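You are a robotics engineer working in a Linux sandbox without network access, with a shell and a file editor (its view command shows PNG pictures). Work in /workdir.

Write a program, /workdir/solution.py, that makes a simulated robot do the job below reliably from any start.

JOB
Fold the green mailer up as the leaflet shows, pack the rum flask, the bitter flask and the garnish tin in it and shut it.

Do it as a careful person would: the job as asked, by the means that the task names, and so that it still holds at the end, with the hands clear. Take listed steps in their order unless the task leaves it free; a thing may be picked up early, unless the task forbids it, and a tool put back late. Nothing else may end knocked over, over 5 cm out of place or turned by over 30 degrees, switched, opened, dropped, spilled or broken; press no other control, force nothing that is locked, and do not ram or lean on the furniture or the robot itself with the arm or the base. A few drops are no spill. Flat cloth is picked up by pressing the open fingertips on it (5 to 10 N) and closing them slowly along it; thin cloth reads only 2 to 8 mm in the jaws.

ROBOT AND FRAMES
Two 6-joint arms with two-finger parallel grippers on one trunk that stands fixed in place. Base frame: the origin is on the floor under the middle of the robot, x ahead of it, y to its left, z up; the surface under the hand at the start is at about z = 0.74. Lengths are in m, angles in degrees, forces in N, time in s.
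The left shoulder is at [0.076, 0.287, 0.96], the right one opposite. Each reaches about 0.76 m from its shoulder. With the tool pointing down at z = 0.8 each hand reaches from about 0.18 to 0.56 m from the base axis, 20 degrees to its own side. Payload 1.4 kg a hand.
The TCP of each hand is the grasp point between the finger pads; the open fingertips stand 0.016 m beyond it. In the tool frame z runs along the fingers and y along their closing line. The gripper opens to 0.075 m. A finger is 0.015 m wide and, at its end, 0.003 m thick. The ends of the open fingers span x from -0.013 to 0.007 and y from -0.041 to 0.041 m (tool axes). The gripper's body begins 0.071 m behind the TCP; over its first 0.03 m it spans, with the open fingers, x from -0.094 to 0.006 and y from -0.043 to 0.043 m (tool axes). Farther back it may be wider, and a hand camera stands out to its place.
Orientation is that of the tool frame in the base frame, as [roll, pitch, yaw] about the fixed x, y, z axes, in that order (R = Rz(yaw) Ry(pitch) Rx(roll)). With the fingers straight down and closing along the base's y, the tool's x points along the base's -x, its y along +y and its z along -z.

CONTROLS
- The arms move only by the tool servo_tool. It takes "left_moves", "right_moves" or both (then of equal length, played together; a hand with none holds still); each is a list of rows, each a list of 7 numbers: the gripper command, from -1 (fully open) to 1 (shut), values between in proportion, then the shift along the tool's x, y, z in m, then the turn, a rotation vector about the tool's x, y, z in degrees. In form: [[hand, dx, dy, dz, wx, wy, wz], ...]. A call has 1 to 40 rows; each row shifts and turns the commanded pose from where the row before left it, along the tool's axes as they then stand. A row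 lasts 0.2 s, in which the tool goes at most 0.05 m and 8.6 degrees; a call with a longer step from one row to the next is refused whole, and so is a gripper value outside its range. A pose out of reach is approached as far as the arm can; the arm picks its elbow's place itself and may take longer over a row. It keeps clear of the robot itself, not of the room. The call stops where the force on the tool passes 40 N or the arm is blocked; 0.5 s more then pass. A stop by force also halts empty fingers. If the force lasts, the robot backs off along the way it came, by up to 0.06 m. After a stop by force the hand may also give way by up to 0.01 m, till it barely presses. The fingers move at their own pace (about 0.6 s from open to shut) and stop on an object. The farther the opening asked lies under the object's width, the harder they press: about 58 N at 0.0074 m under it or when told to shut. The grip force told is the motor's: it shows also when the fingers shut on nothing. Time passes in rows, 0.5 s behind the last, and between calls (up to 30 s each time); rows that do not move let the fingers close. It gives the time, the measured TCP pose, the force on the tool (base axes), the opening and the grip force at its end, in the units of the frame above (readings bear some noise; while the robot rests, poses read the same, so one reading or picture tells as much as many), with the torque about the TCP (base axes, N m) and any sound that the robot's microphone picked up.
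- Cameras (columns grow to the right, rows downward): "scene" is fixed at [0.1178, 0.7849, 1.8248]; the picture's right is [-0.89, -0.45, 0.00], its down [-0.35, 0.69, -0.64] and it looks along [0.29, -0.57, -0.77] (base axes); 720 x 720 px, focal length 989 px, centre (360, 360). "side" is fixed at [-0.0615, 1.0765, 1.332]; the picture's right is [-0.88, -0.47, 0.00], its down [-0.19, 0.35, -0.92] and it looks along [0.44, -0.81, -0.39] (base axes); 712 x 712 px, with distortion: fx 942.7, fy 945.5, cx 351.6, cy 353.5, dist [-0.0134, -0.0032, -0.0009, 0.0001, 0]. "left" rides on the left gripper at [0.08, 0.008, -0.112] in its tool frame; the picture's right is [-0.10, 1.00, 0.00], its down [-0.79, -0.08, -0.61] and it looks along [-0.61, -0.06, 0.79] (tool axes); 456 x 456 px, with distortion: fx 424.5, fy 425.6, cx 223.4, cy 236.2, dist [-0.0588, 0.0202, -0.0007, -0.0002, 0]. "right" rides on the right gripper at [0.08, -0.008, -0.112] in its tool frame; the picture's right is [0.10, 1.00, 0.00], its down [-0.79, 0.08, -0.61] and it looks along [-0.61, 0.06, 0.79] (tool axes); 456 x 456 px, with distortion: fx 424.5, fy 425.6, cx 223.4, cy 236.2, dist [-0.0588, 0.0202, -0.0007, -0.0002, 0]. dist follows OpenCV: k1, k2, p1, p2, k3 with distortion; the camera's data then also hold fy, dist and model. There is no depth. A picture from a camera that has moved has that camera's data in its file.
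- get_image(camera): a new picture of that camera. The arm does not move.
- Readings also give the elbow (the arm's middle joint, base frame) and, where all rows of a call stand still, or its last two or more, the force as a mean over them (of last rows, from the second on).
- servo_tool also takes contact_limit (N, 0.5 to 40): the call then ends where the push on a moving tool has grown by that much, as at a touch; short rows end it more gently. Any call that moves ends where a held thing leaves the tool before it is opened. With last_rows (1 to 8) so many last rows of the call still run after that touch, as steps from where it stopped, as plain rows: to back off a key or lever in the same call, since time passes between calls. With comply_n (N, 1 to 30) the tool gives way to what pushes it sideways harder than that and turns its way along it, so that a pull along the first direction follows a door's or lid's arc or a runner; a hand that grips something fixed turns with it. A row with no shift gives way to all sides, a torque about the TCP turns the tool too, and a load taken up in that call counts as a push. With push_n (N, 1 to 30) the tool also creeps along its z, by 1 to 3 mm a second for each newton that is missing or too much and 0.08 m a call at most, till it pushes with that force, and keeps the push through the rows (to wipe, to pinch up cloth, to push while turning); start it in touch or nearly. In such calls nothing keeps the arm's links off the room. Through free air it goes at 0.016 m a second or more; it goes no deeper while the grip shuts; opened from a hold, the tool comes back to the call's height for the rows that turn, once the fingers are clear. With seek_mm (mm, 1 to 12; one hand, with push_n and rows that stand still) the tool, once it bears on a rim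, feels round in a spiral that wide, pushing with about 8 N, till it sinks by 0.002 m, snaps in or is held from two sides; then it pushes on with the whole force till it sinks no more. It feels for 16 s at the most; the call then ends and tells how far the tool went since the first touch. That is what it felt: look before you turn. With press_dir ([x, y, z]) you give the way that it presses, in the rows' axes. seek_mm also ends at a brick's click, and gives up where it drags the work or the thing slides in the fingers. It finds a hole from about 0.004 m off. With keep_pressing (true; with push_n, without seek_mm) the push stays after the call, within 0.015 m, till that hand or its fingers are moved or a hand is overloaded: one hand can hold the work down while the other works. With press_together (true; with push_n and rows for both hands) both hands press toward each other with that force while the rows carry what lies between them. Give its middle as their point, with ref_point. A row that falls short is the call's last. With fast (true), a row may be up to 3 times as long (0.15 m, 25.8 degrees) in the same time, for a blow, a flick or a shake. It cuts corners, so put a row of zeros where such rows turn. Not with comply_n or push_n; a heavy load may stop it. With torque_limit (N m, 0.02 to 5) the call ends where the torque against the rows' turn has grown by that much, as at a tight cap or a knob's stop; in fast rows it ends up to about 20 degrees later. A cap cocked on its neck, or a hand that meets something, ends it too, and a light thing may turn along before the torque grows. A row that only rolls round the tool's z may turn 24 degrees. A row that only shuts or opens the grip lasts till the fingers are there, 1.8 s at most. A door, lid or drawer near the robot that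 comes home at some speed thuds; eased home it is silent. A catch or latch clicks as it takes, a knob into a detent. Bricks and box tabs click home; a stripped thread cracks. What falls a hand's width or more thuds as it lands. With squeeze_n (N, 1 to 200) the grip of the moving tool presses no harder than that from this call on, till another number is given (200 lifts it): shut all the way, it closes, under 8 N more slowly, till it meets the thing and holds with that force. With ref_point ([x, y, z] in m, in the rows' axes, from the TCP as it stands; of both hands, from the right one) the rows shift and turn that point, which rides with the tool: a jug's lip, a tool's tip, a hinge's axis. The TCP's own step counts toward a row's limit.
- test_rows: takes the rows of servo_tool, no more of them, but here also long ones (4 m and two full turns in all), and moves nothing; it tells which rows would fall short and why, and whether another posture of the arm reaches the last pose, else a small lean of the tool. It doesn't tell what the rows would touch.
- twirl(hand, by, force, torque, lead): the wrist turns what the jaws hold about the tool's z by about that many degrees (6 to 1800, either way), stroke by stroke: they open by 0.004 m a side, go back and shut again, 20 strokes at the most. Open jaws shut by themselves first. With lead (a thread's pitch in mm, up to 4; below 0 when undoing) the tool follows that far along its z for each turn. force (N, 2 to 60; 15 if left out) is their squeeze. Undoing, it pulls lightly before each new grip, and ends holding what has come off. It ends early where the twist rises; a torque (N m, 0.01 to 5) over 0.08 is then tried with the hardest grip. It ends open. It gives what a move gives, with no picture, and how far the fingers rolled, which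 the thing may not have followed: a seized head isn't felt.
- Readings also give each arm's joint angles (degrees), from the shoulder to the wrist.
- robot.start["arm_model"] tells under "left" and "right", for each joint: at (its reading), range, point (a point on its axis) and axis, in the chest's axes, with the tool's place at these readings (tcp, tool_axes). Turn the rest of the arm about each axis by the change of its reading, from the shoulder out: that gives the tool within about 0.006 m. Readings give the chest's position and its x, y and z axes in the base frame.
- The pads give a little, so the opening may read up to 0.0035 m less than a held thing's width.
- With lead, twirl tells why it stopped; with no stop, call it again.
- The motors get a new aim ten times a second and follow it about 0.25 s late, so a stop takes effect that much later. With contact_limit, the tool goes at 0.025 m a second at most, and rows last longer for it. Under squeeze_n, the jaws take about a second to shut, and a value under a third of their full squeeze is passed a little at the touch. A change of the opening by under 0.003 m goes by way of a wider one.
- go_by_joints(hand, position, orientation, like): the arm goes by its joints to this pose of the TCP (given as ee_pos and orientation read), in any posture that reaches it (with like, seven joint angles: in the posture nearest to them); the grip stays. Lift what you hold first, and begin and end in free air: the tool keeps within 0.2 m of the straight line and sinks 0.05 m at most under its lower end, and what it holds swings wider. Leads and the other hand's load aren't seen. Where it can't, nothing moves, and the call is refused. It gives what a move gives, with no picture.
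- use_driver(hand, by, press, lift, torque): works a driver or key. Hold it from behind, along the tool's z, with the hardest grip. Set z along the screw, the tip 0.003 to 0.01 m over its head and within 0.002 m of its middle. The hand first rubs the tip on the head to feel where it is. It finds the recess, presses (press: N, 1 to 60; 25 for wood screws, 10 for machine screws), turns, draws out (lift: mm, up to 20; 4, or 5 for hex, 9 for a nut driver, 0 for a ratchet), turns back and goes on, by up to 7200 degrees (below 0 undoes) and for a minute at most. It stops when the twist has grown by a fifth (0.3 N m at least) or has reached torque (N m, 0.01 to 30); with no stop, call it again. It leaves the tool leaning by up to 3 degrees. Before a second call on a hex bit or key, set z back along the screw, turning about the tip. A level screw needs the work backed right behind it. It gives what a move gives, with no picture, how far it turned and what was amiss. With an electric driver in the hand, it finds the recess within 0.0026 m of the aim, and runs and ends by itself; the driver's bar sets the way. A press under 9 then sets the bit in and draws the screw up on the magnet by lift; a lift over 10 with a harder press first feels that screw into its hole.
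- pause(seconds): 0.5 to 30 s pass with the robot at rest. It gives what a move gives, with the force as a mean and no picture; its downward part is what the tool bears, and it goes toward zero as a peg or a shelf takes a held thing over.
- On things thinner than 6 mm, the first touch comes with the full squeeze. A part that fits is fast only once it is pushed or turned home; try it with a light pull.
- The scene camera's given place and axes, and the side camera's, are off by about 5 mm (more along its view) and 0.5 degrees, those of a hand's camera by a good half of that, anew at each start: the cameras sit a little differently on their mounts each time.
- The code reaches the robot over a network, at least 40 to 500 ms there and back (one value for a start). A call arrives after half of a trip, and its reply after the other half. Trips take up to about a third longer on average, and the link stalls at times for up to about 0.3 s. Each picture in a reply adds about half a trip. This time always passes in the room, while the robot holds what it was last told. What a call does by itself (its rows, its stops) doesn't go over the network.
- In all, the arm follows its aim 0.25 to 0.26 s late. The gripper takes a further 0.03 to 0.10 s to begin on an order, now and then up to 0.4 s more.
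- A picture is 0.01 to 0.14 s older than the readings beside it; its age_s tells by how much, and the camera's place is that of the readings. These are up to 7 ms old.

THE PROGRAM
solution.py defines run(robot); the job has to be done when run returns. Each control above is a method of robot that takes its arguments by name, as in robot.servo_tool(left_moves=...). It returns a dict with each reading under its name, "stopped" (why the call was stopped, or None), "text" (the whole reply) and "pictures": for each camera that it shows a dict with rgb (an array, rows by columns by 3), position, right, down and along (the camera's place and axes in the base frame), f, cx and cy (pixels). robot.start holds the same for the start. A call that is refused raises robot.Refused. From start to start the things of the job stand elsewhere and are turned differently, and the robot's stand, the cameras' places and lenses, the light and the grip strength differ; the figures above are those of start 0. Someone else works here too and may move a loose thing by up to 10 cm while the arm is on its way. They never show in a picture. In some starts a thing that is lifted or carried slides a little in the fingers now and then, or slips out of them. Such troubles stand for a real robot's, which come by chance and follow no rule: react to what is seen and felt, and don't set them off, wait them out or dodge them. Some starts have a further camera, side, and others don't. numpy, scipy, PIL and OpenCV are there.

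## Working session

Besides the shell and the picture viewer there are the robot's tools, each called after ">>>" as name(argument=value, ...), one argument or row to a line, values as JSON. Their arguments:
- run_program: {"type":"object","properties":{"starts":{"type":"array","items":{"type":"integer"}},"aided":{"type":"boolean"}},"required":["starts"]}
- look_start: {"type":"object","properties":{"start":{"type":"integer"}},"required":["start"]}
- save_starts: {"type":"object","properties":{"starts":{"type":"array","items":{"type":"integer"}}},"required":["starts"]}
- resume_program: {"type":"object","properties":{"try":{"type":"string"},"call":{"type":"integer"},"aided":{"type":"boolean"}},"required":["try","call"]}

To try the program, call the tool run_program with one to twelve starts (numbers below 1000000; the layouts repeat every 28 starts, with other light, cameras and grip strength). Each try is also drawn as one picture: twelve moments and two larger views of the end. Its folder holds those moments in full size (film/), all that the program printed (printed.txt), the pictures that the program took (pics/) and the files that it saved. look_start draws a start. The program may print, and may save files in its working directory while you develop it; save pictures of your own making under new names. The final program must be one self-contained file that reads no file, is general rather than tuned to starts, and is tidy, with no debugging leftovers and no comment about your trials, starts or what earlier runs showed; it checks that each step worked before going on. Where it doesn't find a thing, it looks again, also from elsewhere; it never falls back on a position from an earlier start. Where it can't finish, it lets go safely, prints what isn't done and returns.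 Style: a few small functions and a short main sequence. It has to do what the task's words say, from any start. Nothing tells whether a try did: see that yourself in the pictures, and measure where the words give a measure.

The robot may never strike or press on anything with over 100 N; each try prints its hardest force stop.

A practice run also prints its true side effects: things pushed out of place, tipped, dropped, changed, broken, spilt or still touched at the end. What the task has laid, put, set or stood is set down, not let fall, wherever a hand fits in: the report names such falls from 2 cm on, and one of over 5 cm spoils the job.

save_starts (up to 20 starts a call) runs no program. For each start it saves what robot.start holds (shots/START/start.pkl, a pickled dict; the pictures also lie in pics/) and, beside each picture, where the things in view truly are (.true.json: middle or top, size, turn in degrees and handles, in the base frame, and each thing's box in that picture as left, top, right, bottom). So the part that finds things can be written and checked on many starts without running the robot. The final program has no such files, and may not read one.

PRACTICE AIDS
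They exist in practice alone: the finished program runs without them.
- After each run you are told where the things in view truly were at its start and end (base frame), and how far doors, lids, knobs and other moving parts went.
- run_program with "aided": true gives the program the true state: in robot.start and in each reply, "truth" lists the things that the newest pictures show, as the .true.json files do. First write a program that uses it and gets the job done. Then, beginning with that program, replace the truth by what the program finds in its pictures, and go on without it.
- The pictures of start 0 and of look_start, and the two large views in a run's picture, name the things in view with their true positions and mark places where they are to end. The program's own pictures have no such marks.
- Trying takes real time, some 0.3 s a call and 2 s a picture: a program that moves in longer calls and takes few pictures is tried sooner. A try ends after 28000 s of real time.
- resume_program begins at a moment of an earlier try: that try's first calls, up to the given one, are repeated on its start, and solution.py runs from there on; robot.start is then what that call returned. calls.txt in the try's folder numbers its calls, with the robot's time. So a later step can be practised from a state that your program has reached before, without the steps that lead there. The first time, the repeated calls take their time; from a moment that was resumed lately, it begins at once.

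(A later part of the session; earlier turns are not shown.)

```bash
cd /workdir; cat dev/core.py dev/hold.py dev/model.py
```

```text
import re
from collections import namedtuple
from contextlib import suppress
from itertools import product
import numpy as np
from model import *
TIP = np.array([0.002, 0, 0.016])
OTHER = {"left": "right", "right": "left"}
FINGER = np.array([(x, y, z) for z, xs, ys in ((18, (-7, 8), (-1, 6)), (-46, (-91, 8), (-1, 23)), (-66, (-91, 8), (-1, 23)))
                   for x in xs for y in ys])
HAND_PARTS = [((-96, 9), (-62, 62), (-62, -80)), ((-78, -10), (-34, 34), (-75, -200)), ((-14, 100), (-24, 24), (-102, -138))]
LINKS = {1: ((-45, 45), (-50, 50), (-40, 300)), 2: ((-45, 285), (-50, 50), (-40, 100)), 3: ((-35, 95), (-42, 42), (-110, 35))}


def hand_parts(T, width):
    """The corners of convex pieces that enclose a hand at T."""
    pieces = [(FINGER + Y * width / 2) * (1, s, 1) for s in (1, -1)] + [list(product(*box)) for box in HAND_PARTS]
    return [apply(T, np.array(corners) / 1000) for corners in pieces]


def arm_parts(hand, T, width):
    links = chain(hand, joints(hand, T))
    return hand_parts(T, width) + [apply(links[i], np.array(list(product(*box))) / 1000) for i, box in LINKS.items()]


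def lowest(T):
    return np.vstack(hand_parts(T, 40))[:, 2].min()


def clearance(T, points):
    """Millimetres between the hand at T and the nearest of the points."""
    hull = np.sort(HAND_PARTS + [((-10, 8), (-45, 45), (-20, 18)), ((-91, 8), (-60, 60), (-66, -20))])
    p = apply(inv(T), points)[:, None] * 1000
    return norm(np.maximum(np.maximum(hull[..., 0] - p, p - hull[..., 1]), 0), axis=2).min()


def room(hand, *spots):
    """The least that is left to a joint's limit (degrees), to the trunk or to the table (mm) at these spots."""
    body = np.vstack([part for spot in spots for part in hand_parts(spot.pose, 0)[2:]])
    return min(1000 * np.maximum(body[:, 0] - 0.16, body[:, 2] - 0.853).min(), 1000 * (body[:, 2].min() - TABLE),
               *(margin(hand, spot.pose) for spot in spots))


def attitude(right, back, camera):
    """A hand that points down with its camera toward that bearing, then leans to the box's right and back."""
    return rot(X, -back) @ rot(Y, right) @ rot(Z, camera) @ np.diag([1.0, -1, -1])


Spot = namedtuple("Spot", "pose width load", defaults=(np.zeros(6),))
STIFFNESS = np.array([260, 320, 260, 23, 14, 12.0])


def hand_at(B, tip, angles, width=0.0, finger=None, push=(0, 0, 0)):
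    """The hand with its fingertips, or the one toward `finger`, at tip (mm, box frame B), pushing so many N."""
    R = attitude(*angles)
    side = 0 if finger is None else np.sign(R[:, 1] @ finger)
    arm = R @ (TIP + Y * side * width / 2000)
    load = np.r_[B[:3, :3] @ push, B[:3, :3] @ np.cross(arm, push)]
    return Spot(B @ frame(np.asarray(tip) / 1000 - arm, R), width, load)


def on_panel(name, folds, x, y, under=0.0):
    """Where the flat blank's point (x, y) lies at these folds; `under` mm off the middle, to its underside."""
    return apply(panel_frames(folds)[name], (x, y, -under))


def eased(hand, T, slack=2.0):
    """Pose T, tilted about the fingertips by as little as it takes to bring it within the arm's reach."""
    tip = apply(T, TIP)
    turns = [frame(tip, rot(k * a, 1.5)) @ frame(-tip) for a in (X, Y, Z) for k in (1, -1)]
    for _ in range(25):
        if margin(hand, T) >= slack:
            break
        T = max((turn @ T for turn in turns), key=lambda U: margin(hand, U))
    return T


class Trouble(Exception):
    """A step cannot be done."""


class Bump(Trouble):
    """A move ended early: the hand met something or lost what it held."""


class Arms:
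    """Both arms: keeps the commanded poses and corrects them by the measured errors of the trunk and the joints."""

    def __init__(self, robot):
        self.robot, self.last, self.clicks = robot, robot.start, 0
        self.trunk, self.offsets = np.eye(4), {h: np.zeros(6) for h in SIDE}
        self.aim = {h: self.reading(h) for h in SIDE}
        self.spot = {h: Spot(self.aim[h], 0) for h in SIDE}
        self.grip = {h: min(75.0, self.width(h)) if self.last[h + "_finger_force"] < 5 else 0.0 for h in SIDE}

    def reading(self, hand):
        R = Rotation.from_euler("xyz", self.last[hand + "_orientation"], degrees=True).as_matrix()
        return frame(self.last[hand + "_ee_pos"], R)

    def width(self, hand):
        return self.last[hand + "_gripper_width"] * 1000

    def to_aim(self, hand, T, load=np.zeros(6)):
        T = eased(hand, inv(self.trunk) @ T)
        if margin(hand, T) < 0:
            raise Trouble("the %s arm cannot reach %s" % (hand, T[:3, 3].round(2)))
        q = joints(hand, T)
        give = np.degrees(jacobian(hand, q, T[:3, 3]).T @ load / STIFFNESS)
        return eased(hand, forward(hand, q - self.offsets[hand] - flex(hand, q) + give), 0.5)

    def from_aim(self, hand, T):
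        q = joints(hand, T)
        return self.trunk @ forward(hand, q + self.offsets[hand] + flex(hand, q))

    def pose(self, hand):
        return self.from_aim(hand, self.reading(hand))

    def tip(self, hand, B):
        return apply(np.linalg.inv(B) @ self.pose(hand), TIP) * 1000

    def rows_to(self, hand, spot, step, turn):
        """The rows of a straight move to the spot, at most step mm and turn degrees each."""
        T, R = self.to_aim(hand, spot.pose, spot.load), self.aim[hand][:3, :3]
        d, w = T[:3, 3] - self.aim[hand][:3, 3], turn_of(R.T @ T[:3, :3])
        n, rows = 1 + int(max(norm(d) * 1000 / step, norm(w) / turn)), []
        for opening in np.linspace(self.grip[hand], spot.width, n + 1)[1:]:
            rows.append([float(v) for v in (np.clip(1 - opening / 37.5, -1, 1), *(R.T @ d / n), *(w / n))])
            R = R @ Rotation.from_rotvec(w / n, degrees=True).as_matrix()
        self.aim[hand], self.grip[hand], self.spot[hand] = T, spot.width, spot
        return rows

    def go(self, hand, *spots, step=30, turn=8.0, settle=0, **options):
        """Takes the hand through the spots and rests for `settle` rows. Card may slide in fingers that are not shut."""
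        shut = self.grip[hand] == 0 and not any(spot.width for spot in spots)
        rows = [(k, row) for k, spot in enumerate(spots) for row in self.rows_to(hand, spot, step, turn)]
        rows += [(len(spots) - 1, rows[-1][1][:1] + [0.0] * 6)] * settle
        for i in range(0, len(rows), 40):
            self.last = self.robot.servo_tool(**{hand + "_moves": [row for _, row in rows[i:i + 40]]}, **options)
            self.clicks += self.last["text"].count("click")
            stopped = self.last["stopped"]
            if stopped:
                number = re.search(r"row (\d+)", stopped)
                k, row = rows[min(i + int(number[1]) - 1, len(rows) - 1) if number else i]
                self.aim, self.grip[hand] = {h: self.reading(h) for h in SIDE}, (1 - row[0]) * 37.5
                if shut or "left the tool" not in stopped:
                    raise Bump(stopped)
                return self.go(hand, *spots[k:], step=step, turn=turn, settle=settle, **options)
            if "short by" in self.last["text"]:
                miss, self.aim[hand] = norm(gap(self.aim[hand], self.reading(hand))[3:]), self.reading(hand)
                if miss > 10:
                    raise Bump("an arm fell short of its aim")

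    def jaws(self, hand, width, rows=3, **options):
        self.go(hand, self.spot[hand]._replace(width=width), settle=rows, **options)
from eyes import *

BACK_PLACE = frame((0.42, 0.21, TABLE))
LAST_PLACE = frame((0.38, 0.16, TABLE), rot(Z, -60))
HAND, NAME = {-1: "left", 1: "right"}, {-1: "left ", 1: "right "}
Hold = namedtuple("Hold", "hand x side camera")
HOLDS = [Hold(hand, x, lean * np.cos(np.radians(camera)), camera)
         for hand, x, lean, camera in product(SIDE, (-35, 35), range(-20, 31, 10), (180, 0))]


def side_place(A, s):
    """Where side s is worked on: as near to that side's arm as the goods leave room for its hand."""
    y = max([0.24] + [I[1, 3] + 0.38 for I in A.goods.values() if I[0, 3] < 0.56])
    return frame((0.41, min(y, 0.3) if s > 0 else 0.16, TABLE), rot(Z, -90))


def mirrored(s, angles):
    """Hand angles given for the box's right side, for side s."""
    right, back, camera = angles
    return (right, back, camera) if s > 0 else (-right, back, -180 - camera)


def at(B, s, tip, angles, width=0.0, finger=None, push=0):
    """hand_at for side s (1: right, -1: left), given as for the right side, pushing down so many N."""
    m = np.array([s, 1, 1])
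    return hand_at(B, m * tip, mirrored(s, angles), width, None if finger is None else m * finger, -Z * push)


def backed(spot, mm):
    """The hand drawn back along its fingers."""
    return Spot(spot.pose @ frame(-Z * mm / 1000), spot.width)


def shifted(spot, B, mm):
    return Spot(frame(B[:3, :3] @ mm / 1000) @ spot.pose, spot.width)


def raised(spot, mm):
    return shifted(spot, np.eye(4), Z * mm)


def closed(spot, width=0):
    return spot._replace(width=width)


def between(keys, t):
    """The row of keys {t: values} at t."""
    ts = sorted(keys)
    return np.array([np.interp(t, ts, column) for column in np.array([keys[k] for k in ts], float).T])


def about(point, axis, deg):
    p = np.asarray(point) / 1000
    return frame(p, rot(axis, deg)) @ frame(-p)


def comfort(hold, *spots):
    return min(10, room(hold.hand, *spots)) - abs(hold.side) / 10 - 3 * (hold.hand == "right")


def confirm(A, *loose):
    """Looks again before a hand goes in; a mailer that lies elsewhere now calls for a new approach."""
    before = A.B
    A.look(*loose)
    if not near(before, A.B):
        raise Bump("the mailer has moved")


def near(B, goal):
    return (abs(gap(B, goal)) < (4, 4, 4, 12, 12, 12)).all()


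def nip(B, hold, fold, depth, spare=0, push=0):
    """The hand astride the front wall at that fold: its edge on the outer finger, the inner fingertip on its face."""
    width = (depth * np.cos(np.radians(fold)) + CARD) / np.sin(np.radians(fold))
    edge = on_panel("front", {"front": fold}, hold.x, -119.4, CARD / 2)
    return hand_at(B, edge - (0, spare / 2, depth), (hold.side, 0, hold.camera), min(75, width + spare), -Y, -Z * push)


def bite(fold):
    return min(26, 63 * np.sin(np.radians(fold)) - 4)


def upright(B, hold, depth=22, push=0):
    tip = on_panel("front", {"front": 88}, hold.x, depth - 119.4)
    return hand_at(B, tip, (hold.side, -2, hold.camera), push=-Z * push)


def pinch(A, hold, force):
    """Takes the creased front wall between the fingers, stands it up and presses the base on the table with it."""
    hand, fold = hold.hand, A.folds["front"]
    A.travel(hand, raised(nip(A.B, hold, fold, bite(fold), 22), 55))
    confirm(A, "front")
    fold = min(A.folds["front"], 88)
    astride = lambda a, spare, push=0: nip(A.B, hold, a, bite(fold), spare, push)
    A.go(hand, raised(astride(fold, 22), 30))
    A.go(hand, astride(fold, 22), step=12, settle=1)
    A.go(hand, *[astride(fold, spare) for spare in (15, 8, 2)], settle=1, squeeze_n=24)
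    if fold < 56:
        A.go(hand, *[astride(a, -1, 8) for a in np.arange(fold, 58, 2)], step=4)
    A.go(hand, *[astride(a, -1, 8) for a in np.arange(max(fold, 60), 88.5, 4)], step=4, settle=1, squeeze_n=200)
    A.jaws(hand, 0)
    if not 1.2 < A.width(hand) < 5:
        raise Bump("the front wall is not between the fingers")
    A.hold, A.folds["front"] = hold, 88
    A.go(hand, upright(A.B, hold, 64.3 - A.tip(hand, A.B)[2], force), step=8, settle=1)
    A.look()


def let_go(A):
    """Opens the hand that holds the front wall, giving way as the wall springs back."""
    x, _, z = A.tip(A.hold.hand, A.B)
    hold, depth, rest = A.hold._replace(x=x), max(8, 64 - z), 85 if A.folds["right outer"] > 45 else 48
    way = [nip(A.B, hold, a, depth, 1) for a in np.arange(88, rest, -8)]
    A.go(hold.hand, *way, nip(A.B, hold, rest, depth, 24), step=8, settle=2)
    A.go(hold.hand, raised(A.spot[hold.hand], 65))
    A.hold, A.folds["front"] = None, rest
    A.look("front")


def route(A, goal):
    """Places that take the mailer to the goal in a bow that keeps it off the robot, the goods and the far side."""
    outline, turn = rims(np.eye(4), A.folds)[0][::4], gap(A.B, goal)[2]
    goods = np.array([I[:2, 3] for I in A.goods.values()] + [(0, 0)])

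    def trespass(way):
        points = np.vstack([apply(B, outline) for B in way])[:, :2]
        deep = np.c_[0.18 - points[:, 0], points[:, 0] - 0.68, 0.09 - norm(points[:, None] - goods, axis=2)]
        return (np.maximum(deep, 0) ** 2).sum() + 0.02 * (np.diff([B[:2, 3] for B in way], axis=0) ** 2).sum()
    return min(([frame(A.B[:3, 3] + (goal - A.B)[:3, 3] * t + np.r_[bow, 0] * np.sin(np.pi * t), rot(Z, turn * t) @ A.B[:3, :3])
                 for t in np.linspace(0, 1, 13)] for bow in product((-0.09, -0.06, -0.03, 0, 0.03, 0.06), (0, 0.04, 0.08))),
               key=trespass)


def leg(hold, way):
    """As much of the way as that hold's arm can go, with room to let go of the wall."""
    for i, B in enumerate(way):
        if room(hold.hand, upright(B, hold), nip(B, hold, 40, 22, 24), raised(upright(B, hold), 50)) < 2.5:
            return way[:i]
    return way


def bring(A, goal):
    """Slides the mailer to the goal by its front wall, with a new hold wherever an arm's reach ends."""
    for _ in range(6):
        if near(A.B, goal):
            return
        if not A.hold:
            way = route(A, goal)
            hold = max(HOLDS, key=lambda hold: (len(leg(hold, way)), comfort(hold, *[upright(B, hold) for B in way[::4]])))
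            park(A, OTHER[hold.hand])
            pinch(A, hold, 3)
        hand, way = A.hold.hand, leg(A.hold, route(A, goal)) or [A.B]
        park(A, OTHER[hand])
        grasp, A.B = inv(A.B) @ A.pose(hand), way[-1]
        A.go(hand, *[raised(Spot(B @ grasp, 0), 4) for B in way], Spot(A.B @ grasp, 0), step=15, turn=6, settle=1)
        let_go(A)
    raise Trouble("the mailer cannot be brought into reach")


def steady(A, place, s, force):
    """Has the mailer at that place, held down on the table by its front wall with the hand of side s."""
    bring(A, place)
    hold = Hold(HAND[s], 45 * s, 30 * s, 90 * s - 90)
    if A.hold != hold:
        if A.hold:
            let_go(A)
        park(A, *SIDE)
        pinch(A, hold, force)


def pin(A, hand, spot):
    """Presses the shut fingertips on the card; spot(z, push) gives the hand's place."""
    A.go(hand, spot(14, 0))
    A.go(hand, spot(0, 0), step=5, settle=1)
    A.go(hand, spot(CARD, 20), step=8, settle=1)


def unpin(A, hand):
    A.go(hand, raised(A.spot[hand], 0), step=10)
    A.go(hand, raised(A.spot[hand], 45))
import numpy as np
from kin import *
TABLE, CARD = 0.74, 2.8


def make_panels():
    """name: (parent, point on the crease, outward direction, outline), in mm on the flat blank."""
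    both = lambda half: half + [(-x, y) for x, y in half[::-1]]
    panels = {"base": (None, None, None, both([(98.2, -56.5), (98.2, 56.5)])),
              "front": ("base", (0, -56.5), -Y, both([(3, -109), (8, -112), (11, -119.4), (95, -119.4), (95, -56.5)])),
              "back": ("base", (0, 56.5), Y, both([(95, 56.5), (95, 119.5)])),
              "lid": ("back", (0, 119.5), Y, both([(87.2, 119.5), (87.2, 229.2)])),
              "flap": ("lid", (0, 229.2), Y,
                       both([(82.6, 229.2), (82.6, 265), (80, 274), (76.5, 279.4), (70.5, 283.6), (62, 285.8)]))}
    ear = [(95, 59.3), (147.8, 62.5), (147.8, 101.8), (123, 115.7), (95, 117.3)]
    wing = [(87.2, 122), (100.5, 125.1), (110.5, 130.9), (120.5, 139.6), (130.5, 151.6), (141.4, 168.5),
            (141.4, 203.8), (87.2, 222.8)]
    strip = lambda a, b, c, d: [(a, -c), (b, -d), (b, d), (a, c)]
    for s, side in ((-1, "left "), (1, "right ")):
        for name, parent, x, outline in (("front ear", "front", 95, [(a, -b) for a, b in ear]),
                                         ("back ear", "back", 95, ear), ("wing", "lid", 87.2, wing),
                                         ("outer", "base", 98.2, strip(98.2, 161.3, 57.7, 57.7)),
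                                         ("top", side + "outer", 161.3, strip(161.3, 168, 53.9, 53.9)),
                                         ("inner", side + "top", 168, strip(168, 229.6, 53.8, 50.8))):
            panels[side + name] = (parent, (s * x, 0), s * X, [(s * a, b) for a, b in outline])
    return panels


PANELS = make_panels()


def panel_frames(folds):
    """For each panel, the motion (mm) from its place on the flat blank to its place at these fold angles."""
    frames = {"base": frame((0, 0, CARD / 2))}
    for name, (parent, point, out, _) in PANELS.items():
        if parent:
            R, p = rot(np.cross(out, Z), folds.get(name, 0.0)), np.array([*point, 0])
            frames[name] = frames[parent] @ frame(p - R @ p, R)
    return frames
```

```bash
cd /workdir; cat dev/eyes.py dev/pack.py dev/main.py dev/goods.py
```

```text
from goods import *

FLAT = dict.fromkeys(PANELS, 0.0)
WIDE, NARROW = (40, 40, 30, 20, 12, 8, 5, 3, 3, 3), (16, 12, 8, 5, 3, 3)
ROOM = {"left": ((0.16, -0.14, 0.795), (0.62, 0.58, 2)), "right": ((0.16, -0.39, 0.795), (0.62, 0.31, 2))}
PARKS = {"left": [(bearing, 0.27, 20) for bearing in (45, 60, 75, 90)], "right": [(7, 0.24, 30)]}
JOINT_PLAY = np.array([0.08, 0.07, 0.05, 0.15, 0.15, 0.15])


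class Bench(Arms):
    """The arms, their cameras, and what is known of the mailer: its place B and its fold angles."""

    def __init__(self, robot):
        super().__init__(robot)
        pictures = robot.start["pictures"]
        self.told_mount = {h: inv(self.reading(h)) @ camera_pose(pictures[h]) for h in SIDE}
        self.mount, self.scene = dict(self.told_mount), camera_pose(pictures["scene"])
        self.lens = {h: make_view(pictures[h], self.mount[h], hand_parts(np.eye(4), 75), None) for h in SIDE}
        self.lens["scene"] = make_view(pictures["scene"], self.scene, [], None)
        self.B, self.folds = frame((0.45, 0.1, TABLE)), dict(FLAT)
        self.hold, self.goods, self.eyes, self.packed = None, {}, {}, []

    def travel(self, hand, goal, **options):
        """Goes through free air to the goal by the joints, without dipping, and in a bow where the mailer is in the way."""
        ends = [self.from_aim(hand, T) for T in (self.aim[hand], self.to_aim(hand, goal.pose))]
        a, b = [joints(hand, inv(self.trunk) @ T) for T in ends]
        shares = np.linspace(0, 1, 2 + int(abs(b - a).max() / 5))[1:-1]
        poses = [self.trunk @ forward(hand, a + (b - a) * t) for t in shares]
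        floors = np.interp(shares, (0, 1), [lowest(T) for T in ends])
        outline, width = rims(self.B, self.folds)[0][::3], min(self.grip[hand], goal.width)

        def way(bow):
            return [Spot(frame(Z * max(0, floor - lowest(T)) + np.multiply(bow, np.sin(np.pi * t))) @ T, width)
                    for T, floor, t in zip(poses, floors, shares)]

        def risk(bow):
            return 300 * norm(bow) + sum(max(0, 25 - clearance(s.pose, outline), 12 - 3 * room(hand, s)) ** 2 for s in way(bow))
        bow = min(product((0, -0.03, -0.06, -0.1), (0,), (0, 0.04, 0.08)), key=risk)
        self.go(hand, *way(bow), goal, step=48, turn=8.4, **options)

    def view(self, camera, noise):
        picture = self.robot.get_image(camera=camera)["pictures"][camera]
        hands, pose = {h: self.pose(h) for h in SIDE}, self.scene
        if camera in SIDE:
            hands[camera] = self.from_aim(camera, camera_pose(picture) @ inv(self.told_mount[camera]))
            pose = hands[camera] @ self.mount[camera]
        return make_view(picture, pose, [p for h in SIDE for p in arm_parts(h, hands[h], self.width(h))], noise)

    def sees(self, hand, T, outline):
        """How many points of the mailer's silhouette the hand's camera would see from pose T."""
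        return in_sight(self.lens[hand]._replace(pose=T @ self.mount[hand]), outline)

    def look(self, *loose):
        """Measures anew where the mailer lies and how far the folds named stand up."""
        outline = rims(self.B, self.folds)[0]
        views = [self.view("scene", (0.1, 1.5))] + [self.view(h, (0.5, 2) if self.spot[h].load.any() else (0.2, 1))
                                                    for h in SIDE if self.sees(h, self.pose(h), outline) > 25]
        slack = {"place": 8, "yaw": 3, **{name: 12 if name in loose else 1.5 for name in self.folds if name != "base"}}
        seen = fit(views, self.B, self.folds, slack, NARROW)
        if seen.share < 0.6:
            tries = [fit(views, B, self.folds, slack, WIDE) for B in (self.B, search(views[0], self.B, self.folds, 180))]
            seen = max(seen, *tries, key=lambda f: cover(views, f.B, f.folds))
        for name in loose:
            others = [{**seen.folds, name: a} for a in range(-45, 130, 12)]
            folds = max(others, key=lambda f: cover(views, seen.B, f) - abs(f[name] - seen.folds[name]) / 100)
            if cover(views, seen.B, folds) > cover(views, seen.B, seen.folds) + 4:
                seen = fit(views, seen.B, folds, slack, NARROW)
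        self.seen = seen  #D
        if seen.share < 0.4:
            raise Bump("the mailer is not clearly in view")
        self.B = seen.B
        self.folds.update({name: seen.folds[name] for name in loose})


def park(A, *hands):
    """Takes these hands aside, to where their cameras and the scene camera together see most of the mailer."""
    def aside(hand, bearing, radius, lean):
        place = (0.06, 0.3 * SIDE[hand], 0.94) + radius * rot(Z, bearing) @ X
        x, y, _ = apply(A.B, 0.04 * Y) - place
        heading = np.clip(np.degrees(np.arctan2(y, x)), bearing - 112, bearing + 112)
        return eased(hand, frame(place, rot(Z, heading) @ attitude(-lean, 0, 180)), 4)
    outline = rims(A.B, A.folds)[0]
    for hand in hands:
        T = max((aside(hand, *numbers) for numbers in PARKS[hand]),
                key=lambda T: A.sees(hand, T, outline) + 1.3 * in_sight(masked(A.lens["scene"], arm_parts(hand, T, 75)), outline))
        if norm(gap(T, A.spot[hand].pose)) > 8:
            A.travel(hand, Spot(T, 75))


def viewpoints(A, hand, B, count=12):
    """Poses in postures as unlike as can be, from which that hand's camera sees much of the blank's outline."""
    away = unit([*(B[:2, 3] - (0.06, 0.3 * SIDE[hand])), 0])
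    outline, poses = rims(B, FLAT)[0], []
    for *angles, height, short in product(range(-45, 46, 15), range(-40, 31, 14), range(-190, 11, 50), (0.1, 0.2), (0, 0.12)):
        R = rot(Z, np.degrees(np.arctan2(-away[0], away[1]))) @ attitude(*angles)
        sight, eye = R @ (-0.5, 0, 0.87), R @ (0.08, 0, -0.112)
        T = frame(apply(B, 0.05 * Y) - short * away - eye + sight * (height + eye[2]) / sight[2], R)
        if sight[2] < -0.6 and margin(hand, T) > 6:
            corners, (low, high) = np.vstack(hand_parts(T, 75)), ROOM[hand]
            if ((low < corners) & (corners < high)).all() and A.sees(hand, T, outline) > 110:
                poses.append(T)
    qs = np.array([joints(hand, T) for T in poses]).reshape(-1, 6)
    apart, chosen = norm((qs[:, None] - qs) * (2, 2, 2, 1, 1, 0.5), axis=2), [0][:len(poses)]
    while len(chosen) < min(count, len(poses)):
        chosen.append(apart[chosen].min(0).argmax())
    return [poses[i] for i in sorted(chosen, key=lambda i: qs[i, 5])]


def find_blank(A):
    """Finds the flat blank in the scene picture, clearing the view with the left arm if need be."""
    for bearing in (None, 90, -50):
        if bearing:
            A.travel("left", Spot(frame((0.06, 0.3, 0.97), rot(Z, bearing)) @ frame(0.27 * X, attitude(0, 0, 180)), 75))
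        view = A.view("scene", (0.5, 5))
        seen = fit([view], search(view, A.B, FLAT, 180), FLAT, {"place": 30, "yaw": 5}, WIDE)
        if seen.share > 0.85 and seen.count > 200:
            A.B = seen.B
            return seen
    raise Trouble("the flat mailer is not in view")


def survey(A, hand, B):
    """Looks at the blank from many sides; gives the joint readings, where the camera truly was, and the weights."""
    shots = []
    for T in viewpoints(A, hand, B):
        A.travel(hand, Spot(T, 75), settle=3)
        view = A.view(hand, (9, 30))
        seen = fit([view], B, FLAT, {"place": 0.01, "yaw": 0.01}, WIDE)
        q, eye = joints(hand, view.pose @ inv(A.mount[hand])), seen.poses[0]
        if seen.share > 0.85 and seen.count > 60:
            J = jacobian(hand, q, eye[:3, 3]) * JOINT_PLAY
            J = np.vstack([eye[:3, :3].T @ J[3:], eye[:3, :3].T @ np.radians(J[:3]) * 1000])
            weights = np.linalg.cholesky(inv(inv(seen.information) / 4 + J @ J.T)).T
            shots.append((hand, q, inv(B) @ eye, weights))
    park(A, hand)
    return shots


def adjust(A, B, shots):
    """Fits the blank's place, the trunk's lean, the joints' offsets and the cameras' mounts to the shots."""
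    def errors(x):
        A.B = B @ nudge(np.r_[0, 0, x[:3], 0])
        A.trunk = frame(0.96 * Z) @ nudge(np.r_[x[3:5], 0, 0, 0, x[5]]) @ frame(-0.96 * Z)
        for h, y in zip(SIDE, x[6:].reshape(2, 12)):
            A.offsets[h], A.mount[h] = y[:6], A.told_mount[h] @ nudge(y[6:])
        misses = [weights @ gap(A.B @ eye, A.trunk @ forward(h, q + A.offsets[h]) @ A.mount[h]) for h, q, eye, weights in shots]
        return np.r_[np.ravel(misses), x / np.r_[4, 25, 25, 1.5, 1.5, 5, np.tile([3] * 6 + [0.4] * 3 + [4] * 3, 2)]]
    x = least_squares(errors, least_squares(errors, np.zeros(30), max_nfev=8).x, loss="soft_l1", f_scale=2, max_nfev=8).x
    print('adjust', x[:6].round(2), x[6:18].round(2), x[18:].round(2), 'rms', errors(x).std().round(2))  #D
    return np.median(abs(errors(x)))


def calibrate(A):
    """Measures the arms' and the cameras' errors against the flat blank, which must lie still meanwhile."""
    start = A.pose("right")
    A.go("right", Spot(frame(Y * max(0, -0.35 - start[1, 3])) @ start, 75), step=48)
    park(A, "right")
    for _ in range(3):
        before = find_blank(A)
        shots = [survey(A, h, before.B) for h in SIDE]
        view = A.view("scene", (0.02, 0.2))._replace(pose=before.poses[0])
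        after = fit([view], before.B, FLAT, {"place": 30, "yaw": 5}, WIDE)
        print('moved', gap(before.B, after.B).round(1), round(after.share, 2), after.count, [len(s) for s in shots])  #D
        if after.share > 0.8 and norm(gap(before.B, after.B) * (4, 4, 4, 1, 1, 1)) < 4 and min(map(len, shots)) >= 5:
            if adjust(A, before.B, sum(shots, [])) < 1.5:
                A.scene = A.B @ inv(before.B) @ before.poses[0]
                return True
    raise Trouble("the cameras could not be matched with the arms")
from fold import *

SHOULDER = np.array([0.06, -0.3, 0])


def grip_on(F, tip, width=0, tilt=0):
    """The right hand astride a good that lies along y of frame F, rolled by tilt and raised to make up for it."""
    tip = np.add(tip, Z * width / 2 * np.sin(np.radians(abs(tilt))))
    return hand_at(F @ about(tip, Y, tilt), tip, (0, -36, -90), width)


def middle(name, I):
    return I @ frame(Y * GOODS[name].cap / 2000)


def best_grasp(name, I):
    """From which end and with which tilt the good at I is best taken; None where it is out of reach."""
    options = [(middle(name, I) @ frame(R=rot(Z, turn)), tilt) for turn in (0, 180) for tilt in (0, -6, 6, -12, 12)]
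    rooms = [room("right", grip_on(F, (0, 4, 4), 64, tilt), grip_on(F, (0, 4, 25), 64, tilt)) for F, tilt in options]
    best = max(range(len(options)), key=lambda i: min(6, rooms[i]) - abs(options[i][1]) / 20)
    return options[best] if rooms[best] > 1 else None


def locate(A, names):
    """Finds these goods in the scene picture or, failing that, with the right hand's camera from a few places."""
    missing = list(names)
    for place in (None, (0.3, -0.05), (0.3, -0.3), (0.42, -0.05), (0.42, -0.3), (0.2, -0.3)):
        if place:
            A.travel("right", Spot(frame((*place, 0.97), rot(Z, -100) @ attitude(0, 15, -90)), 75), settle=2)
        for view in [A.view("scene", None)] + [A.view("right", None)] * bool(place):
            for name in list(missing):
                I = spot_good(view, GOODS[name], (0.55, -0.15, BOARD), 0.38)
                if I is not None:
                    A.goods[name], A.eyes[name] = I, view.pose[:3, 3]
                    missing.remove(name)
        if not missing:
            return True
    raise Trouble("the %s is not in view" % missing[0])


def sunk(I, eye):
    """Where a good sighted from eye as if on the board would be if it lay on the table."""
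    ray = I[:3, 3] + 0.02 * Z - eye
    return frame(ray * (TABLE - BOARD) / ray[2]) @ I


def look_closely(A, name):
    """The good's place as the right hand's camera sees it, on the floor at which that agrees with the first sight."""
    view, first = A.view("right", None), A.goods[name]
    I = spot_good(view, GOODS[name], first[:3, 3], 0.05)
    if I is not None:
        I, first = min((I, first), (sunk(I, view.pose[:3, 3]), sunk(first, A.eyes[name])), key=lambda pair: norm(gap(*pair)[3:]))
        if norm(gap(first, I)[3:]) < 20:
            return I
    raise Bump("the %s has moved" % name)


def pull(A, name):
    """Hooks the fingers behind a good that lies too far to be grasped, and draws it nearer."""
    I, width = middle(name, A.goods[name]), GOODS[name].width
    F = max((I @ frame(R=rot(Z, turn)) for turn in (90, -90)), key=lambda F: F[:3, 1] @ (I[:3, 3] - SHOULDER))
    far = 25 + next((d for d in range(10, 160, 10) if best_grasp(name, frame(-F[:3, 1] * d / 1000) @ A.goods[name])), 60)
    hook = lambda y, z, lean, camera: hand_at(F, (0, width / 2 + y, z), (0, -lean, camera))
    angles = max(product(range(30, 71, 5), (0, -180)), key=lambda a: min(3, room("right", hook(22, 8, *a))) - a[0] / 50)
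    A.travel("right", hook(10, 55, *angles))
    A.go("right", hook(22, 35, *angles), hook(22, 8, *angles), step=12, settle=1)
    A.go("right", hook(-far, 8, *angles), step=8, settle=1)
    A.go("right", hook(12 - far, 10, *angles), hook(12 - far, 80, *angles), step=20)


def fetch(A, name):
    """Picks the good up, and gives the tilt at which it is held."""
    width, (F, tilt) = GOODS[name].width, best_grasp(name, A.goods[name])
    A.travel("right", backed(grip_on(F, (0, 4, 20), 75, tilt), 70), settle=2)
    F, tilt = best_grasp(name, look_closely(A, name)) or (F, tilt)
    A.go("right", grip_on(F, (0, -10, 35), width + 22, tilt))
    A.go("right", grip_on(F, (0, 4, 4), width + 22, tilt), step=10, settle=1)
    A.go("right", closed(grip_on(F, (0, 4, 4), width, tilt)), settle=6, squeeze_n=30)
    A.go("right", grip_on(F, (0, 0, 30), 0, tilt), grip_on(F, (0, -20, 60), 0, tilt), step=20)
    if abs(A.width("right") + 1 - width) > 4:
        raise Bump("the %s is not in the hand" % name)


def stow(A, name):
    """Sets the held good down in the box: the first two along the sides, the last between them."""
    width = GOODS[name].width
    x = (-1, 1, 0)[len(A.packed)] * (76 - width / 2)
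    tilt = -15 * np.sign(x)
    over = lambda share, y, z, opening=0: closed(grip_on(A.B, (x * share, y, z), width, tilt * share ** 2), opening)
    A.travel("right", grip_on(A.B, (200, -20, 95)))
    A.go("right", over(0.5, 0, 95), over(0.85, 5, 55), over(1, 8, 22), step=25)
    A.go("right", over(1, 8, 4 + CARD), step=6, settle=1)
    if abs(A.width("right") + 1 - width) > 4:
        raise Bump("the %s has slipped from the hand" % name)
    A.jaws("right", width + 4)
    A.packed.append(name)
    del A.goods[name]
    A.go("right", over(0.9, 5, 40, width + 4), over(0.5, -5, 95, width + 7), grip_on(A.B, (200, -20, 100), width + 7))


def pack(A):
    """Packs the goods in their order, but leaves any that lie too far for a grasp till the way to them is clear."""
    if A.hold:
        let_go(A)
    bring(A, LAST_PLACE)
    park(A, *SIDE)
    for _ in range(8):
        left = [name for name in GOODS if name not in A.packed]
        if not left:
            return True
        locate(A, left)
        within = [name for name in left if best_grasp(name, A.goods[name])]
        if within:
            confirm(A)
            fetch(A, within[0])
            stow(A, within[0])
        else:
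            pull(A, min(left, key=lambda name: norm(A.goods[name][:3, 3] - SHOULDER)))
        park(A, "right")
    return False
from pack import *

JOBS = [("measure the arms against the flat mailer", calibrate), ("find the goods", locate, GOODS),
        ("crease the front wall", ratchet, "front"), ("crease the tuck flap", ratchet, "flap"),
        ("raise the back wall", raise_back), ("stand the back wall up", overbend_back)]
for side in (1, -1):
    JOBS += [("fold the %sback ear in" % NAME[side], fold_ear, side, "back"),
             ("fold the %sfront ear in" % NAME[side], fold_ear, side, "front"),
             ("straighten the back wall", stand_back, side), ("roll the %swall" % NAME[side], roll_side, side)]
JOBS += [("pack the goods", pack), ("fold the right wing", fold_wing, 1), ("fold the left wing", fold_wing, -1),
         ("fold the tuck flap", crease_flap), ("shut the lid", shut)]


def get_clear(A):
    """Lets go of everything and draws both hands back from the work."""
    A.hold = None
    for hand in SIDE:
        here = Spot(A.pose(hand), min(75, A.width(hand) + 20))
        with suppress(Trouble):
            A.go(hand, here, settle=3, squeeze_n=200)
            A.go(hand, backed(here, 50), raised(backed(here, 50), 40), step=15)


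def persist(A, job, step, *args):
    """Repeats a step till it reports success; after a mishap the hands first get clear."""
    for _ in range(5):
        try:
            if step(A, *args):
                return
        except Bump as bump:
            print("While trying to %s: %s." % (job, bump))
            get_clear(A)
            park(A, *SIDE)
            A.look(*[name for name in ("front", "back", "lid", "flap") if A.folds[name]])
    raise Trouble("could not " + job)


def run(robot):
    A, jobs = Bench(robot), list(JOBS)
    try:
        while jobs:
            persist(A, *jobs[0])
            del jobs[0]
    except (Trouble, robot.Refused) as trouble:
        get_clear(A)
        print("Stopped: %s. Not done: %s." % (trouble, "; ".join(job[0] for job in jobs)))
    else:
        print("The mailer is folded, packed and shut.")
from vision import *

BOARD, WOOD = 0.75, (185, 145, 90)
Good = namedtuple("Good", "width cap place likeness parts")
BODY, LABEL = ((-20, 20), (-33, 33), (2, 19)), ((-15, 15), (-18, 18), (20, 20))
GOODS = {"rum flask": Good(42, 20, -55, 0.35, [((70, 27, 10), BODY), ((34, 36, 32), LABEL)]),
         "bitter flask": Good(42, 20, 55, 0.6, [((172, 34, 14), BODY), ((46, 58, 36), LABEL)]),
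         "garnish tin": Good(48, 0, 0, 0.6, [((205, 168, 24), ((-23, 23), (-42, 42), (1, 18)))])}


def tones(rgb):
    """Brightness, redness and yellowness, on scales that a change of light only shifts."""
    return np.log(np.float32(rgb) + 12) @ np.float32([(0, 2, 0), (0.5, -2, 1.2), (0, 0, -1.2)])


def corners(box):
    return np.array(list(product(*box))) / 1000


def match(view, good, I, reach, cell, yaws):
    """How well (1 at best) and where the good's likeness fits the view, within reach of I and at these turns."""
    top, eye, n, half = I[:3, 3] + 0.02 * Z, view.pose[:3, 3], int(0.064 / cell), int(reach / cell)
    seen, clear = (top_view(view, image, top, half + n, cell) for image in (tones(view.rgb), view.clear))
    seen = (seen - np.median(seen[clear >= clear.max()], axis=0)) * clear[..., None]
    found = []
    for yaw in yaws:
        turned, likeness = I @ frame(R=rot(Z, yaw)), np.full((2 * n + 1, 2 * n + 1, 3), WOOD, np.uint8)
        for colour, box in good.parts:
            rays = apply(turned, corners(box)) - eye
            shadow = (eye + rays * (top[2] - eye[2]) / rays[:, 2:] - top)[:, :2] / cell + n
            cv2.fillConvexPoly(likeness, cv2.convexHull(np.int32(np.round(shadow * 8))), colour, shift=3)
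        around = cv2.dilate(np.float32((likeness != WOOD).any(2)), np.ones((3, 3)), iterations=round(0.008 / cell))
        likeness = cv2.GaussianBlur(tones(likeness) - tones(WOOD), (0, 0), 0.7)
        misfit = cv2.matchTemplate((seen ** 2).sum(2), around, cv2.TM_CCORR) - 2 * cv2.matchTemplate(seen, likeness, cv2.TM_CCORR)
        _, best, _, spot = cv2.minMaxLoc(-misfit / (likeness ** 2).sum())
        found.append((best, frame([*(np.array(spot) - half) * cell, 0]) @ turned))
    return max(found, key=lambda f: f[0])


def yellowness(view, I):
    """How yellow the view is where a flask at I would have its cap."""
    points = apply(I, corners((range(-6, 7, 3), range(41, 54, 3), (14,))))
    pixels = np.float32(project(view.K, view.pose, points))[None]
    return cv2.remap(tones(view.rgb)[..., 2], pixels, None, cv2.INTER_LINEAR).mean()


def spot_good(view, good, near, reach):
    """The frame of the good's body, +y toward any cap, on the level of `near` and within reach of it; or None."""
    I = match(view, good, frame(near), reach, 0.004, range(0, 180, 15))[1]
    I = match(view, good, I, 0.012, 0.002, range(-16, 17, 4))[1]
    score, I = match(view, good, I, 0.004, 0.001, range(-3, 4))
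    print('spot', good.place, round(score, 2), I[:3, 3].round(3), round(yellowness(view, I) - yellowness(view, I @ frame(R=rot(Z, 180))), 2))  #D
    return max(I, I @ frame(R=rot(Z, 180)), key=lambda F: yellowness(view, F)) if score > good.likeness else None
```

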